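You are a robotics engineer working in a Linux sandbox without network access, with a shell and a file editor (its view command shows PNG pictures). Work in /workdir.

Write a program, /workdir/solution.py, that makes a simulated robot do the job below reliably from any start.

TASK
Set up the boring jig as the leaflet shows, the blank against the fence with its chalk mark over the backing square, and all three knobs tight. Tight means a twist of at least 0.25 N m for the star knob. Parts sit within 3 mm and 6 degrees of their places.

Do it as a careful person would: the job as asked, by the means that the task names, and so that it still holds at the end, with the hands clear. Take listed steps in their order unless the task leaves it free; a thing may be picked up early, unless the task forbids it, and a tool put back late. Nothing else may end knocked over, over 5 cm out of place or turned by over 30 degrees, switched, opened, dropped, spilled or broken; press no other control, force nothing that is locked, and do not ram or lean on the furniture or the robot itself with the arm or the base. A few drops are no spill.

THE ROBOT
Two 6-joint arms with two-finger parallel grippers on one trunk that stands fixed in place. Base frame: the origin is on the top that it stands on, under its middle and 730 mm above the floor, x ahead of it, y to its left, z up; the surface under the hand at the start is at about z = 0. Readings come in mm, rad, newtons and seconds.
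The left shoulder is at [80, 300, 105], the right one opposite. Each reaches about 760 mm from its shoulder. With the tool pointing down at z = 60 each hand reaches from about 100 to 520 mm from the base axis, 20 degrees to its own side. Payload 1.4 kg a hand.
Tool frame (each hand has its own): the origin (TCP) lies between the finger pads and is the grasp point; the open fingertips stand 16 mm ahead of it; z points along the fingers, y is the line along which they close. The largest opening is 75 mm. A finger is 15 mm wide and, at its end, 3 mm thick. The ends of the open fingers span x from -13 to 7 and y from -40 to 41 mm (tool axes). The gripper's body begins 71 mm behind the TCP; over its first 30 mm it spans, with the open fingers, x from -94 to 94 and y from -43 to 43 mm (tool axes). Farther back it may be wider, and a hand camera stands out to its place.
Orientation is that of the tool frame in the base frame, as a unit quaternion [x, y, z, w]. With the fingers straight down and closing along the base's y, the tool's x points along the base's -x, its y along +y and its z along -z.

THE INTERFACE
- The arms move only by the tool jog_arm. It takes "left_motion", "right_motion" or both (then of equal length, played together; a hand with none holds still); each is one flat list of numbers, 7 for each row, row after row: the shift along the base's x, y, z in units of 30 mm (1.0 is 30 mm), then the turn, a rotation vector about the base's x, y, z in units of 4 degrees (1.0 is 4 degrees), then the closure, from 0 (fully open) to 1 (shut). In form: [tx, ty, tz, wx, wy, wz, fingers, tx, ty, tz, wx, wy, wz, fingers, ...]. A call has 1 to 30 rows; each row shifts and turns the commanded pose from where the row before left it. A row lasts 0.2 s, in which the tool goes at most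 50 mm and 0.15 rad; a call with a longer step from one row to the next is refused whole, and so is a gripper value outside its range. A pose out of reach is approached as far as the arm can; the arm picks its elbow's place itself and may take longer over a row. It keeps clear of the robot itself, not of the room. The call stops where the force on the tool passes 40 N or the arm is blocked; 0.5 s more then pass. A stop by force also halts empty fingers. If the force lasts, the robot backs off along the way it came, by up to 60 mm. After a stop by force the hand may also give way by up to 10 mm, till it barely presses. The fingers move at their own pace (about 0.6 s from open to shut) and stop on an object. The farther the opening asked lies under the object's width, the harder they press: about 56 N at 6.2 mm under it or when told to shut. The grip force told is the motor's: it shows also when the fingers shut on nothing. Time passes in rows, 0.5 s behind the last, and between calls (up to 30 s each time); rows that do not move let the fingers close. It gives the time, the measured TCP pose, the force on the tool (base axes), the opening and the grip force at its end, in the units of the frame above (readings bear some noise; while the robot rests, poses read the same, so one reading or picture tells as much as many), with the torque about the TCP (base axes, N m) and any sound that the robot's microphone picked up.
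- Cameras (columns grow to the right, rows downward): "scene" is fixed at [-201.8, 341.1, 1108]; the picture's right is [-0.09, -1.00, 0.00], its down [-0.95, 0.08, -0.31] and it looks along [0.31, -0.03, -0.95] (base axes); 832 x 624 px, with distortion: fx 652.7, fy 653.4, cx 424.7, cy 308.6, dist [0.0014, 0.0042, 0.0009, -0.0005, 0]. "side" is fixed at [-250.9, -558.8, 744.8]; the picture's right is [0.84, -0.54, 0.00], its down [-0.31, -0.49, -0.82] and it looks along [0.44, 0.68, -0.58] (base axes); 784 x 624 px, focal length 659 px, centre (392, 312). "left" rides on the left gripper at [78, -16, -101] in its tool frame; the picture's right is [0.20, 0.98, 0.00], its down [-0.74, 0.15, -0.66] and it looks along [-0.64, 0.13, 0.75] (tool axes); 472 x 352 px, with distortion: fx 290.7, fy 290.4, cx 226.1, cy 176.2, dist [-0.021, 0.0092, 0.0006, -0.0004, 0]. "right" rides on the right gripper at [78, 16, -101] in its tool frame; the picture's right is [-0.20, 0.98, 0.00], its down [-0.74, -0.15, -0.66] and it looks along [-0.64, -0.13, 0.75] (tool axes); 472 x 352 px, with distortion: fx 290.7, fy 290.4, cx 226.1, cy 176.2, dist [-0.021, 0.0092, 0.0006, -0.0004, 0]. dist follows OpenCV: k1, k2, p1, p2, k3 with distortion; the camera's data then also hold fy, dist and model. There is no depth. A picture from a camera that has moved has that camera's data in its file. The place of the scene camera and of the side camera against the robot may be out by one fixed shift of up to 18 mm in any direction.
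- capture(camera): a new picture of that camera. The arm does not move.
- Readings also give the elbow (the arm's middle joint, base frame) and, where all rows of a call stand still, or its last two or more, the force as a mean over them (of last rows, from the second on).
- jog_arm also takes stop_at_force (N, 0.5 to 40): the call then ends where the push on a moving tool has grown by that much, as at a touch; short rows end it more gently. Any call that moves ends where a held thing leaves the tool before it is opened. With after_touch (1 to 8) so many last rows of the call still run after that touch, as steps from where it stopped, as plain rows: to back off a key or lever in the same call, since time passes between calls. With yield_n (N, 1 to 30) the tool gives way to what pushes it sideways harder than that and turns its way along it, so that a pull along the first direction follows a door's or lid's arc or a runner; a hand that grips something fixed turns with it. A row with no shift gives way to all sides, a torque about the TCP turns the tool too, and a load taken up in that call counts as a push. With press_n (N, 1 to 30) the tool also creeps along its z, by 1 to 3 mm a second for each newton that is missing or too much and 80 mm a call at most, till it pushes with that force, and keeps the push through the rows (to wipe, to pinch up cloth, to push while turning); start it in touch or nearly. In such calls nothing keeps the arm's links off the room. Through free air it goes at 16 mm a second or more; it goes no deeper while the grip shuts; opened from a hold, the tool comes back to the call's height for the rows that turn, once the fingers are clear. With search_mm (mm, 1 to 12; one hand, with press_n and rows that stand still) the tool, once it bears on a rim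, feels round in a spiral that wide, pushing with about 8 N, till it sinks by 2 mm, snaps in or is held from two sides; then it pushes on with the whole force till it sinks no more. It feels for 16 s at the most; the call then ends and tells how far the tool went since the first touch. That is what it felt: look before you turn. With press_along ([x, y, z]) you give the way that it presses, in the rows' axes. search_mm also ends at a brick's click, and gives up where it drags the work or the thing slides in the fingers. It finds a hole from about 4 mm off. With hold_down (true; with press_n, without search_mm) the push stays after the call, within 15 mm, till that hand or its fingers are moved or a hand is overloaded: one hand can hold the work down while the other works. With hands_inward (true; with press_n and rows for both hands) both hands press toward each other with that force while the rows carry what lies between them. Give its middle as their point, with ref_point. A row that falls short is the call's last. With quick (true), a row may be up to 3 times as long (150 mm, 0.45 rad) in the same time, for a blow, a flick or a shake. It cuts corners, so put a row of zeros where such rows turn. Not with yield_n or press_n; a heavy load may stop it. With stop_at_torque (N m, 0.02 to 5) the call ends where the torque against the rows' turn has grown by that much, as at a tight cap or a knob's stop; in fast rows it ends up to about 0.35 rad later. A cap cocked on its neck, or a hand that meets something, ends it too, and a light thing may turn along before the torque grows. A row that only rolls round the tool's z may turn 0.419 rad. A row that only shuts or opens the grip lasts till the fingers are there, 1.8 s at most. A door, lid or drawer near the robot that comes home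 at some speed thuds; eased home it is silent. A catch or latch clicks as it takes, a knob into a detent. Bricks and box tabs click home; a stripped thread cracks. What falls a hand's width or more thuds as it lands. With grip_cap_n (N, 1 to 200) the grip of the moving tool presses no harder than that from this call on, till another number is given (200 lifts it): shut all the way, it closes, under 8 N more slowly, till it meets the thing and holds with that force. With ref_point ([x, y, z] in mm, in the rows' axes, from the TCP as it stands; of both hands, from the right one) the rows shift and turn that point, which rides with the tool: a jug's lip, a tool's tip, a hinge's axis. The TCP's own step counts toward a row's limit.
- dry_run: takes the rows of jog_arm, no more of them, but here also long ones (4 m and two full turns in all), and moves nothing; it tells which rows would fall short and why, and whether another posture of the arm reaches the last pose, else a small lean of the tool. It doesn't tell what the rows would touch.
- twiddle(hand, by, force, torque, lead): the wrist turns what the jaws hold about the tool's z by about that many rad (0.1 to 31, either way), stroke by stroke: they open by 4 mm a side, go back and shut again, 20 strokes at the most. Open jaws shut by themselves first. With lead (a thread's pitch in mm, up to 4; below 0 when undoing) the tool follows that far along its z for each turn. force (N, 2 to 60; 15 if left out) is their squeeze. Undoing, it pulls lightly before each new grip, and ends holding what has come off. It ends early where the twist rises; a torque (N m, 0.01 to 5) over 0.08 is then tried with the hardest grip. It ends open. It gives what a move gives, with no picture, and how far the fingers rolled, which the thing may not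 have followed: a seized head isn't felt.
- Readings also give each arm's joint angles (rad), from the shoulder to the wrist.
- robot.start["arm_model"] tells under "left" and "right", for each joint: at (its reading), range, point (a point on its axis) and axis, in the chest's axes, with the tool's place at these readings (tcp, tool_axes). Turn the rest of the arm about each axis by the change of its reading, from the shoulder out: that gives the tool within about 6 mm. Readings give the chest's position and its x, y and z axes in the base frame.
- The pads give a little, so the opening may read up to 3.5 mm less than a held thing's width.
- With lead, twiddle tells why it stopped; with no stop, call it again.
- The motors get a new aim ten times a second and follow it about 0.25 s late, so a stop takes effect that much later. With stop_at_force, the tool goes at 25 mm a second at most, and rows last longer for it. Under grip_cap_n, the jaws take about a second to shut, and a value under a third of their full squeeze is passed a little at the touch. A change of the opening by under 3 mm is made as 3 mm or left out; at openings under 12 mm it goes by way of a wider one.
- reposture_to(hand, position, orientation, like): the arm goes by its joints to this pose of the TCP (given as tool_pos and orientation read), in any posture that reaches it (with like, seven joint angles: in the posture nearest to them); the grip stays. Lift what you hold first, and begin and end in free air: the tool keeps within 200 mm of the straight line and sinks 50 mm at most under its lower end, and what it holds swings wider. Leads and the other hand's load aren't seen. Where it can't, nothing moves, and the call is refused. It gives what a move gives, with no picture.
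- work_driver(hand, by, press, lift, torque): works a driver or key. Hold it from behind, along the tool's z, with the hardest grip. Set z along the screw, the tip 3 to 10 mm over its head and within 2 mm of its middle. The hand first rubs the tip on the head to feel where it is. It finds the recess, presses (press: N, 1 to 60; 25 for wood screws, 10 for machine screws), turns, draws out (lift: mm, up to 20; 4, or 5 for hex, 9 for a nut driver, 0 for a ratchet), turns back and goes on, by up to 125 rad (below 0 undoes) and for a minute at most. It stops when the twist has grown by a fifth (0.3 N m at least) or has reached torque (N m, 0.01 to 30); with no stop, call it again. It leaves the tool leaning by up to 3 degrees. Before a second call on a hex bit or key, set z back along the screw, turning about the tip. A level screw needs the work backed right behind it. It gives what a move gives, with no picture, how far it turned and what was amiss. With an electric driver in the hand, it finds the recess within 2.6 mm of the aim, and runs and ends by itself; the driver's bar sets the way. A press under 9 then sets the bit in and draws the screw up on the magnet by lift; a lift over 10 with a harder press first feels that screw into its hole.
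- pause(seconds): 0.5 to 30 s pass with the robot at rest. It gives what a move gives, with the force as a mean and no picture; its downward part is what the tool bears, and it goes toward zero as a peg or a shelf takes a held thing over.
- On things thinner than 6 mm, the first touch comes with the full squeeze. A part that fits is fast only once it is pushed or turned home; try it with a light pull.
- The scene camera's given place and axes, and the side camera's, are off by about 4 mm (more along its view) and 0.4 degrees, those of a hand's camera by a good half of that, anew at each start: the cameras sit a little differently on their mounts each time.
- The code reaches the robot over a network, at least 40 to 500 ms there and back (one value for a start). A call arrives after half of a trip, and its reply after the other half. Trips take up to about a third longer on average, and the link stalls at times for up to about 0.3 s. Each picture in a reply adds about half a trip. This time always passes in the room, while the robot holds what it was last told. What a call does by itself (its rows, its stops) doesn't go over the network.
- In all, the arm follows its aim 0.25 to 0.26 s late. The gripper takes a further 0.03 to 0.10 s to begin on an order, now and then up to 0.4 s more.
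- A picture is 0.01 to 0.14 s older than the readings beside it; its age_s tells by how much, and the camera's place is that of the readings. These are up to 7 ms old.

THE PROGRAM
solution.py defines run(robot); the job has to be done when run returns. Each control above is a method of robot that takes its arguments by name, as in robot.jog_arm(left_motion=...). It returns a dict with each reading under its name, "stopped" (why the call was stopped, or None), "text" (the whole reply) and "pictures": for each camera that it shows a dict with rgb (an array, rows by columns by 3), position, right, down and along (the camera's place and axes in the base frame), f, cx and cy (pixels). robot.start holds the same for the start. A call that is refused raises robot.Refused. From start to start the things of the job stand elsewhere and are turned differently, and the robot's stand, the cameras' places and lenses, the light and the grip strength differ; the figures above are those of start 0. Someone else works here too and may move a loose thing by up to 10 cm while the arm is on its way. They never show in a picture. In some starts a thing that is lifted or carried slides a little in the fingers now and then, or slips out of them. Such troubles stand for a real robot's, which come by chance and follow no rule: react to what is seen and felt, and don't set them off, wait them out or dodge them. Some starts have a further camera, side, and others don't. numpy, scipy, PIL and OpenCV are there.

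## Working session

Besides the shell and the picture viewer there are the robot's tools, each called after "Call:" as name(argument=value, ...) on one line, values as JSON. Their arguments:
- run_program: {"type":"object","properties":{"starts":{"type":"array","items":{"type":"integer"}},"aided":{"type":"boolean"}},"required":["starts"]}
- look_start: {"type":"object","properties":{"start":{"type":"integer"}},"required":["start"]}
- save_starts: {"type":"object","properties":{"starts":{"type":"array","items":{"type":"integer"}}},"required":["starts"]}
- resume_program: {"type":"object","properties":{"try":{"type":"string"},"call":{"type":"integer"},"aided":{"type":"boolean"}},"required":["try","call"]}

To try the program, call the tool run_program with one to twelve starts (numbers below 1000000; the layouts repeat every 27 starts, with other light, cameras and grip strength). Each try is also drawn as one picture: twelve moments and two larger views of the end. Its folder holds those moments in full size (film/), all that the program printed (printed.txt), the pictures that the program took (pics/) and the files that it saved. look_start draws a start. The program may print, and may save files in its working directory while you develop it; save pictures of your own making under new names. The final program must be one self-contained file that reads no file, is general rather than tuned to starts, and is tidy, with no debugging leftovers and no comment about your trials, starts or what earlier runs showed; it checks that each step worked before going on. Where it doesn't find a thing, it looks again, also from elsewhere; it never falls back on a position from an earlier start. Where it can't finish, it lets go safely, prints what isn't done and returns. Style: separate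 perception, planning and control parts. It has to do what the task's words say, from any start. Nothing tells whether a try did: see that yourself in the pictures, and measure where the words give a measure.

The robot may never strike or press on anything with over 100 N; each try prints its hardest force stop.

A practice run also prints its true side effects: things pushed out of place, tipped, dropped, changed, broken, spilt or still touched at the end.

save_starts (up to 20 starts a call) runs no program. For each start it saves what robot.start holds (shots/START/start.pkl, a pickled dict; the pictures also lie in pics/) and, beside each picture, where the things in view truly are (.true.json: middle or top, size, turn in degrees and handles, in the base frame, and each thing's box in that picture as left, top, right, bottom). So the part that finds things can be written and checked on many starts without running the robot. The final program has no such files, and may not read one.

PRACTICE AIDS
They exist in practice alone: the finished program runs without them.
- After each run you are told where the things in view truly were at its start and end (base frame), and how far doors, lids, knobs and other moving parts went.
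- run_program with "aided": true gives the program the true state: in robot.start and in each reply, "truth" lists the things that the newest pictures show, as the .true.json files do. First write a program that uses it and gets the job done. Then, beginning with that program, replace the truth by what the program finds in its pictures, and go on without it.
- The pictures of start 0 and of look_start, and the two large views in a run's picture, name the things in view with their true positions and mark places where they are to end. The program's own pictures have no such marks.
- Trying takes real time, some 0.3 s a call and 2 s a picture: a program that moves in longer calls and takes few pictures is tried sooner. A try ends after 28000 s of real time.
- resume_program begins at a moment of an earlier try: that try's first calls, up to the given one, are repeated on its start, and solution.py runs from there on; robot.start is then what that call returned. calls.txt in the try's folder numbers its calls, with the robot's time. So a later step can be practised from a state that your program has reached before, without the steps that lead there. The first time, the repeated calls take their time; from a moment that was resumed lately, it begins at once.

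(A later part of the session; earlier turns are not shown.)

View /workdir/v/a.png

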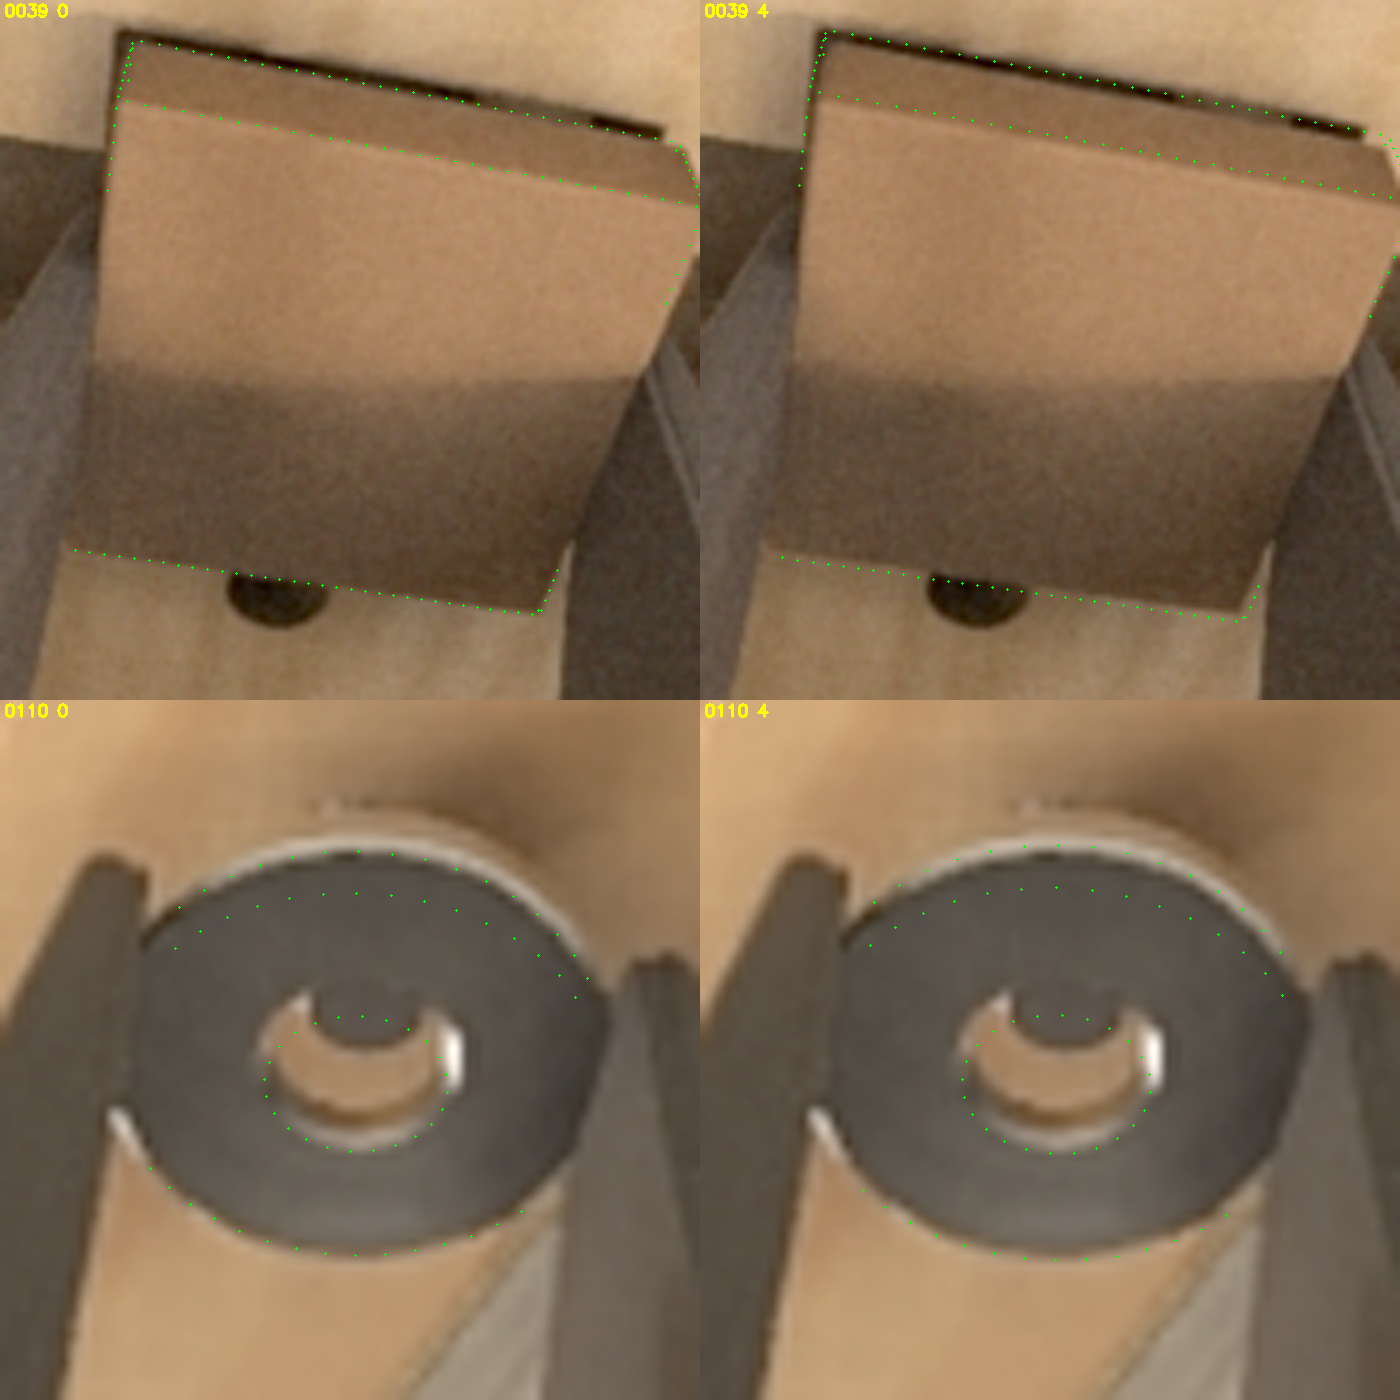

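```bash
cd /workdir && ls && wc -l src/*.py
```

```text
build.py
cal1.pkl
cal1.py
cal2.pkl
cal2.py
cal3.py
cal4.py
col1.py
det_scene_0.pkl
det_scene_20.pkl
dev_tail.py
dim.pkl
fin1.py
fin2.py
gr1.py
kin.py
m.py
mont.py
o1.txt
o2.txt
pics
runs
shots
sol.py
solution.py
src
start0
t1.py
t_cal.py
t_col.py
t_det.py
t_det2.py
t_dim.py
t_dim2.py
t_dry.py
t_dry2.py
t_edge.py
t_fine.py
t_h.py
t_leaf.py
t_nb.py
t_plan.py
t_q.py
t_rob.py
t_scene.py
t_tri.py
t_v.py
t_z.py
v
vis.py
x1.py
x2.py
x3.py
x4.py
x5.py
    13 src/0_head.py
   143 src/1_geometry.py
   112 src/2_robot.py
   169 src/3_things.py
   166 src/4_vision.py
   188 src/5_search.py
   108 src/6_calibration.py
   245 src/7_eyes.py
   403 src/8_planning.py
   156 src/9_arm.py
   317 src/A_skills.py
   103 src/B_job.py
  2123 total
```

```bash
cd /workdir && cat src/1_geometry.py src/2_robot.py src/3_things.py
```

```text
# ======================================================================================
# Geometry
# ======================================================================================

DEG = np.pi / 180
UP = np.array([0., 0., 1.])


def rot_x(angle):
    c, s = np.cos(angle), np.sin(angle)
    return np.array([[1, 0, 0], [0, c, -s], [0, s, c]])


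def rot_y(angle):
    c, s = np.cos(angle), np.sin(angle)
    return np.array([[c, 0, s], [0, 1, 0], [-s, 0, c]])


def rot_z(angle):
    c, s = np.cos(angle), np.sin(angle)
    return np.array([[c, -s, 0], [s, c, 0], [0, 0, 1]])


def turn(vector):
    """The rotation matrix of a rotation vector."""
    return Rotation.from_rotvec(vector).as_matrix()


def turn_of(R):
    """The rotation vector of a rotation matrix."""
    return Rotation.from_matrix(R).as_rotvec()


def pose(R=None, at=(0, 0, 0)):
    T = np.eye(4)
    if R is not None:
        T[:3, :3] = R
    T[:3, 3] = at
    return T


def inverse(T):
    return pose(T[:3, :3].T, -T[:3, :3].T @ T[:3, 3])


def apply(T, points):
    return np.asarray(points) @ T[:3, :3].T + T[:3, 3]


def shifted(T, shift):
    return pose(T[:3, :3], T[:3, 3] + shift)


def nudged(T, step):
    """T turned about its own origin by step[:3], then shifted by step[3:], both in the outer axes."""
    return pose(turn(step[:3]) @ T[:3, :3], T[:3, 3] + step[3:])


def swung(T, centre, angle):
    """T turned about the upright through a point."""
    return pose(rot_z(angle) @ T[:3, :3], centre + rot_z(angle) @ (T[:3, 3] - centre))


def difference(T, origin):
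    """The step that nudges origin into T."""
    return np.r_[turn_of(T[:3, :3] @ origin[:3, :3].T), T[:3, 3] - origin[:3, 3]]


def distance(A, B):
    return np.linalg.norm(A[:3, 3] - B[:3, 3])


def unit(vector):
    return vector / (np.linalg.norm(vector, axis=-1, keepdims=True) + 1e-12)


def angle_between(a, b):
    return np.arccos(np.clip(unit(a) @ unit(b), -1, 1))


def aligning(a, b):
    """The least rotation that takes direction a to direction b."""
    return turn(unit(np.cross(a, b)) * angle_between(a, b))


def rectangle(length, width, at=(0, 0)):
    return np.array([(-1, -1), (1, -1), (1, 1), (-1, 1)]) * (length / 2, width / 2) + at


def circle(radius, at=(0, 0), sides=24):
    angles = np.arange(sides) * 2 * np.pi / sides
    return np.c_[np.cos(angles), np.sin(angles)] * radius + at


def raised(outline, z):
    return np.c_[outline, np.full(len(outline), z)]


class Solid:
    """A convex body, kept as its corners and the planes of its faces."""

    def __init__(self, corners, planes=None):
        self.corners = np.asarray(corners, float)
        if planes is None:
            planes = np.unique(ConvexHull(self.corners).equations.round(5), axis=0)
        self.planes = planes
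        self.low, self.high = self.corners.min(0), self.corners.max(0)

    @classmethod
    def prism(cls, outline, bottom, top):
        return cls(np.vstack([raised(outline, bottom), raised(outline, top)]))

    @classmethod
    def box(cls, xs, ys, zs):
        return cls(list(itertools.product(xs, ys, zs)))

    def moved(self, T):
        normals = self.planes[:, :3] @ T[:3, :3].T
        return Solid(apply(T, self.corners), np.c_[normals, self.planes[:, 3] - normals @ T[:3, 3]])

    def gap(self, points):
        """A lower bound of each point's distance from the body; negative inside."""
        return (points @ self.planes[:, :3].T + self.planes[:, 3]).max(-1)

    def hides(self, eye, points, skin=0.4):
        """Whether the sight line from the eye to each point passes through the body, less a thin skin."""
        start = self.planes[:, :3] @ eye + self.planes[:, 3] + skin
        rate = (points - eye) @ self.planes[:, :3].T
        crossing = -start / np.where(np.abs(rate) < 1e-9, 1e-9, rate)
        enter = np.where(rate < 0, crossing, 0).max(1)
        leave = np.where(rate >= 0, crossing, 1).min(1)
        return np.maximum(enter, 0) < np.minimum(leave, 1)

    def surface(self, spacing):
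        """Points spread over the body's faces."""
        points = []
        for a, b, c in self.corners[ConvexHull(self.corners).simplices]:
            n = int(max(np.linalg.norm([b - a, c - a, c - b], axis=1)) / spacing * 2) + 1
            i, j = np.triu_indices(n + 1)
            points.append(a + np.outer(i, b - a) / n + np.outer(n - j, c - a) / n)
        points = np.vstack(points)
        keep = np.unique(np.round(points / spacing), axis=0, return_index=True)[1]
        return np.vstack([self.corners, points[keep]])
# ======================================================================================
# Models: the robot
# ======================================================================================

SIDES = {"left": 1, "right": -1}
JOINT_LOW = np.array([-2.583, -1.535, 0.035, -1.535, 0.035, -2.059])
JOINT_HIGH = np.array([3.019, 2.059, 3.054, 1.535, 3.106, 2.059])
UPPER_ARM, FOREARM, WRIST, FLANGE = 264, np.array([-60, 0, 245]), 74, np.array([44, 0, 166.3])
FULL_OPENING = 75.0
TOOL_DOWN = np.diag([-1., 1., -1.])


def shoulder(sign):
    return np.array([60., 300. * sign, 105.])


def link_frames(q, sign):
    """The frames of an arm's six links and, last, of its tool."""
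    steps = (pose(rot_z(-sign * q[0]), shoulder(sign)), pose(rot_y(q[1]), (20, 0, 0)),
             pose(rot_y(q[2]), (0, 0, UPPER_ARM)), pose(rot_y(q[3]), FOREARM),
             pose(rot_x(-sign * (q[4] - np.pi / 2)), (0, 0, WRIST)), pose(rot_z(-sign * q[5])),
             pose(at=FLANGE))
    return list(itertools.accumulate(steps, np.matmul))


def position_slopes(q, sign):
    """How the tool's position changes with each joint angle, as a 3 x 6 matrix."""
    at = link_frames(q, sign)[6][:3, 3]
    return np.array([(link_frames(q + 1e-5 * step, sign)[6][:3, 3] - at) / 1e-5 for step in np.eye(6)]).T


def solve_joints(T, sign):
    """The joint angles that put the tool at T with the elbow up, or None."""
    R = T[:3, :3]
    wrist = T[:3, 3] - R @ FLANGE - shoulder(sign)
    swing = np.arctan2(wrist[1], wrist[0])
    local = rot_z(-swing) @ R
    pitch = np.arctan2(local[0, 2], local[2, 2]) % (2 * np.pi)
    lean = -np.arcsin(np.clip(local[1, 2], -1, 1))
    rest = rot_x(-lean) @ rot_y(-pitch) @ local
    out = np.hypot(wrist[0], wrist[1]) - 20 - WRIST * np.sin(pitch)
    height = wrist[2] - WRIST * np.cos(pitch)
    forearm = np.hypot(FOREARM[0], FOREARM[2])
    cosine = (out ** 2 + height ** 2 - UPPER_ARM ** 2 - forearm ** 2) / (2 * UPPER_ARM * forearm)
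    if abs(cosine) >= 1:
        return None
    bend = np.arccos(cosine)
    lift = np.arctan2(out, height) - np.arctan2(forearm * np.sin(bend), UPPER_ARM + forearm * cosine)
    elbow = bend + np.arctan2(-FOREARM[0], FOREARM[2])
    roll = np.arctan2(rest[1, 0], rest[0, 0])
    return np.array([-sign * swing, lift, elbow, pitch - lift - elbow, np.pi / 2 - sign * lean, -sign * roll])


def joint_room(q):
    """How far the joints are from their nearest limit."""
    return -1. if q is None else min((q - JOINT_LOW).min(), (JOINT_HIGH - q).min())


def finger_section(z, back, thick_front, thick_back):
    return [(7, 0, z), (7, thick_front, z), (back, 0, z), (back, thick_back, z)]


FINGER_SECTIONS = (finger_section(16.4, -5.6, 2.7, 2.2), finger_section(-11.2, -28.5, 7.5, 3.5),
                   finger_section(-50.7, -63, 24, 8), finger_section(-72, -85, 24, 10))
FINGER_PIECES = {
    side: [Solid(np.array(a + b) * (1, side, 1)) for a, b in zip(FINGER_SECTIONS, FINGER_SECTIONS[1:])]
    for side in (1, -1)}
FINGER_POINTS = np.vstack([piece.surface(step) for piece, step in zip(FINGER_PIECES[1], (4, 7, 12))])
PALM = Solid.box((-94, 9), (-62, 62), (-101, -66))
PALM_POINTS = PALM.surface(20)


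def finger_solids(opening):
    return [piece.moved(pose(at=(0, side * opening / 2, 0))) for side in (1, -1) for piece in FINGER_PIECES[side]]


def finger_points(opening):
    points = FINGER_POINTS + (0, opening / 2, 0)
    return np.vstack([points, points * (1, -1, 1)])


def balls(a, b, radius):
    count = int(np.linalg.norm(np.subtract(b, a)) / (0.7 * radius)) + 2
    return np.c_[np.linspace(a, b, count), np.full(count, radius)]


def link_balls(sign):
    """Balls (x, y, z, radius) that cover the links and the hand's camera, by the index of their frame."""
    camera = (88, -16 * sign, -120)
    return {1: balls((0, 0, 60), (0, 0, UPPER_ARM), 42),
            2: np.vstack([balls((0, 0, 0), (-60, 0, 50), 55), balls((-60, 0, 70), FOREARM, 42)]),
            3: balls((0, 0, 40), (-55, 0, 70), 48),
            6: np.vstack([balls((-44, 0, -166), (-44, 0, -115), 40), balls(camera, camera, 26),
                          balls(camera, (-20, 0, -130), 14)])}


LINK_BALLS = {sign: link_balls(sign) for sign in SIDES.values()}


def arm_balls(frames, sign):
    """The balls of an arm whose links lie at the given frames."""
    return np.vstack([np.c_[apply(frames[i], b[:, :3]), b[:, 3]] for i, b in LINK_BALLS[sign].items()])


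MAST = [Solid.prism(circle(53, sides=12), 0, 60), Solid.prism(circle(42, sides=12), 60, 115),
        Solid(np.vstack([raised(circle(26, (-5, 0), 8), 115), raised(circle(26, (-162, 0), 8), 556)])),
        Solid.prism(circle(26, (-162, 0), 8), 556, 700), Solid.box((-165, -85), (-68, 68), (640, 735))]
STAND = MAST + [solid for sign in SIDES.values() for solid in (
    Solid.prism(circle(45, shoulder(sign)[:2], 12), 0, 150), Solid.prism(rectangle(76, 204, shoulder(sign)[:2]), 0, 8))]
# About here the robot's own guard stops a hand that nears the foot of an arm.
GUARDED = [solid for sign in SIDES.values() for solid in (
    Solid.prism(circle(55, shoulder(sign)[:2], 12), 0, 150), Solid.prism(rectangle(76, 224, shoulder(sign)[:2]), 0, 60))]
# ======================================================================================
# Models: the jig and its parts
# ======================================================================================

def line_edges(a, b, spacing=1.5):
    """Samples (point, direction) along a straight edge."""
    a, b = np.asarray(a, float), np.asarray(b, float)
    count = max(1, round(np.linalg.norm(b - a) / spacing))
    along = (np.arange(count)[:, None] + 0.5) / count
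    return np.hstack([a + along * (b - a), np.tile(unit(b - a), (count, 1))])


def loop_edges(outline, z):
    points = raised(outline, z)
    return np.vstack([line_edges(a, b) for a, b in zip(points, np.roll(points, -1, 0))])


class Shape:
    """A rigid shape: prisms along z, with marks on them whose edges show in a picture."""

    def __init__(self, prisms, marks=(), solids=None):
        self.prisms = prisms
        self.solids = solids or [Solid.prism(*prism) for prism in prisms]
        rims = [loop_edges(outline, z) for outline, *heights in prisms for z in heights]
        self.fixed_edges = np.vstack(rims + list(marks))
        self.corners = np.vstack([solid.corners for solid in self.solids] or [self.fixed_edges[:, :3]])
        self.radius = np.linalg.norm(self.corners, axis=1).max()

    def edges(self, eye):
        """Edge samples for an eye given in the shape's frame, with the upright edges of its contour."""
        found = [self.fixed_edges]
        for outline, bottom, top in self.prisms:
            sides, sight = np.roll(outline, -1, 0) - outline, eye[:2] - outline
            facing = sides[:, 1] * sight[:, 0] > sides[:, 0] * sight[:, 1]
            shown = np.ones(4, bool) if len(outline) == 4 else facing != np.roll(facing, 1)
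            found += [line_edges((*p, bottom), (*p, top)) for p in outline[shown]]
        return np.vstack(found)


def block(length, width, height, marks=()):
    return Shape([(rectangle(length, width), -height / 2, height / 2)], marks)


def bore(radius, height, at=(0, 0)):
    return [loop_edges(circle(radius, at), z) for z in (-height / 2, height / 2)]


def star_knob():
    angles = np.arange(60) * 6 * DEG
    lobes = np.abs(np.cos(3 * angles)) ** 2.14
    outline = np.c_[np.cos(angles), np.sin(angles)] * (15 + 6 * lobes)[:, None]
    arms = [outline[(np.r_[-3:4, 27:34] + 10 * k) % 60] for k in range(3)]
    hub = (circle(10), -12, 0)
    solids = [Solid.prism(part, 0, 12) for part in arms + [circle(15)]] + [Solid.prism(*hub)]
    return Shape([(outline, 0, 12), hub], bore(4.2, 24) + bore(6.1, 24), solids)


BASE_HEIGHT, BASE_FEET = 38, 2
POCKET, HEEL_POCKET, CLAMP_STUD = (-30, 10), (35, -69), (35, -35)
FENCE_STUDS = ((-115, 53.4), (115, 53.4))
INNER_HOLES, OUTER_HOLES = ((-70.7, 10), (80.7, 10)), ((-105, 10), (115, 10))
STUD_TOPS = {FENCE_STUDS[0]: 40, FENCE_STUDS[1]: 40, CLAMP_STUD: 43}
MARK_OFFSET = -35.9
FINGER_NOTCHES = [Solid.box(xs, ys, (-BASE_HEIGHT, top)) for xs, ys, top in (
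    ((-150, 150), (-90, 90), -12), ((-150, -43), (-90, 90), 0), ((-17, 150), (-90, 90), 0),
    ((-43, -17), (-90, -33), 0), ((-43, -17), (53, 90), 0))]


def jig_base():
    """The base; its frame lies on its top, with the fence's side toward +y."""
    a, b, c = 25.6, 13, 43
    half = np.array([(-a, -a), (-b, -a), (-b, -c), (b, -c), (b, -a), (a, -a)])
    recesses = [np.vstack([half, -half]) + POCKET, rectangle(37.3, 25.4, HEEL_POCKET)]
    recesses += [circle(5.8, hole) for hole in INNER_HOLES + OUTER_HOLES]
    studs = [(circle(4, stud, 16), 0, top) for stud, top in STUD_TOPS.items()]
    return Shape([(rectangle(300, 180), BASE_FEET - BASE_HEIGHT, 0)] + studs, [loop_edges(r, 0) for r in recesses])


@dataclass(eq=False)
class Kind:
    """A kind of thing.

    colour: warmth, tint and lightness (see log_colour), each less that of the bench top.
    folds: how many turns about z leave it looking the same (0 for a round thing).
    rests: its usual resting poses on a flat top, as (rotation, height of its origin).
    """
    name: str
    shape: Shape
    colour: tuple
    folds: int
    rests: list = field(default_factory=list)

    def __post_init__(self):
        self.rests = [(R, -(self.shape.corners @ R[2]).min()) for R in [np.eye(3)] + self.rests]
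        self.points = np.vstack([solid.surface(8) for solid in self.shape.solids if self.shape.radius < 145]
                                or [self.shape.corners])


BASE = Kind("base", jig_base(), (.29, -.09, .12), 1)
SQUARE = Kind("backing square", block(50, 50, 12), (.46, -.06, -.17), 4)
FENCE = Kind("fence", block(280, 40, 30, bore(4.5, 30, (-115, 0)) + bore(4.5, 30, (115, 0))), (.45, -.05, .03), 2)
WASHER = Kind("washer", Shape([(circle(12), -1.5, 1.5)], bore(4.5, 3)), (-.02, .03, -.1), 0)
KNOB = Kind("star knob", star_knob(), (0, .04, -1.15), 6, [rot_x(50 * DEG), rot_x(90 * DEG), rot_x(180 * DEG)])
PIN = Kind("stop pin", Shape([(circle(10), -4, 18), (circle(5), -18, -4)]), (-.8, .1, -.4), 0,
           [rot_x(90 * DEG), rot_x(180 * DEG)])
HEEL = Kind("heel block", block(36, 24, 26), (.21, -.07, .25), 2)
BLANK = Kind("blank", block(130, 46, 22, [loop_edges(circle(r, (MARK_OFFSET, 0), 36), 11) for r in (17.9, 20.1)]),
             (.27, .11, -.55), 1)
BAR = Kind("clamp bar", block(94, 28, 14, bore(4.5, 14)), (.85, .8, -.68), 2)
BOARD = Kind("knob board", block(160, 124, 15), (.23, .01, -.65), 2)
HOLDER = Kind("pin holder", block(90, 40, 20), (.24, .02, -.5), 2)
LEAFLET = Kind("leaflet", block(420, 300, 2, [loop_edges(rectangle(114, 68, (126, -105)), 1)]), (-.05, .01, .35), 1,
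               [rot_x(60 * DEG)])
LEAFLET_FOOT, BOARD_TOP, COLLAR_TOP = 7, 15, 23
# About the base's middle: the walls behind and to the left, and the next workplace with its own leaflet.
SURROUNDS = [Solid.box((470, 770), (-1500, 1500), (0, 1500)), Solid.box((-1000, 1500), (535, 835), (0, 1500)),
             Solid.box((-50, 470), (-1500, -464), (0, 42)), Solid.box((235, 470), (-1500, -585), (0, 280))]


@dataclass(eq=False)
class Thing:
    """A thing in the room. Once it is fitted to the jig, seat is its pose in the base's frame."""
    kind: Kind
    T: np.ndarray
    merit: float = 1.
    seat: np.ndarray = None

    def solids(self):
        return [solid.moved(self.T) for solid in self.kind.shape.solids]


class World:
    """What is known of the bench."""

    def __init__(self):
        self.base = None
        self.things = []
        self.walls = []

    def set_base(self, T):
        if self.base is None:
            self.base = Thing(BASE, T)
            self.things.append(self.base)
            self.walls = [solid.moved(pose(at=(*T[:2, 3], 0))) for solid in SURROUNDS]
        self.base.T = T
        for thing in self.things:
            if thing.seat is not None:
                thing.T = T @ thing.seat

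    def loose(self, kind):
        return [thing for thing in self.things if thing.kind is kind and thing.seat is None]

    def forget(self, thing):
        if thing in self.things:
            self.things.remove(thing)

    def solids(self, *left_out):
        return [solid for thing in self.things if thing not in left_out for solid in thing.solids()]

    def fitted(self):
        """The solids of the parts that are on the jig."""
        return [solid for thing in self.things if thing.seat is not None for solid in thing.solids()]

    def floors(self, point, reach=0):
        """The heights of the flat tops at or near a point, the bench last."""
        tops = [thing.T[2, 3] + (0 if thing is self.base else BOARD_TOP / 2) for thing in self.things
                if thing.kind in (BASE, BOARD)
                and thing.solids()[0].gap(np.r_[point[:2], 8]) < reach]
        return tops + [0.]
```

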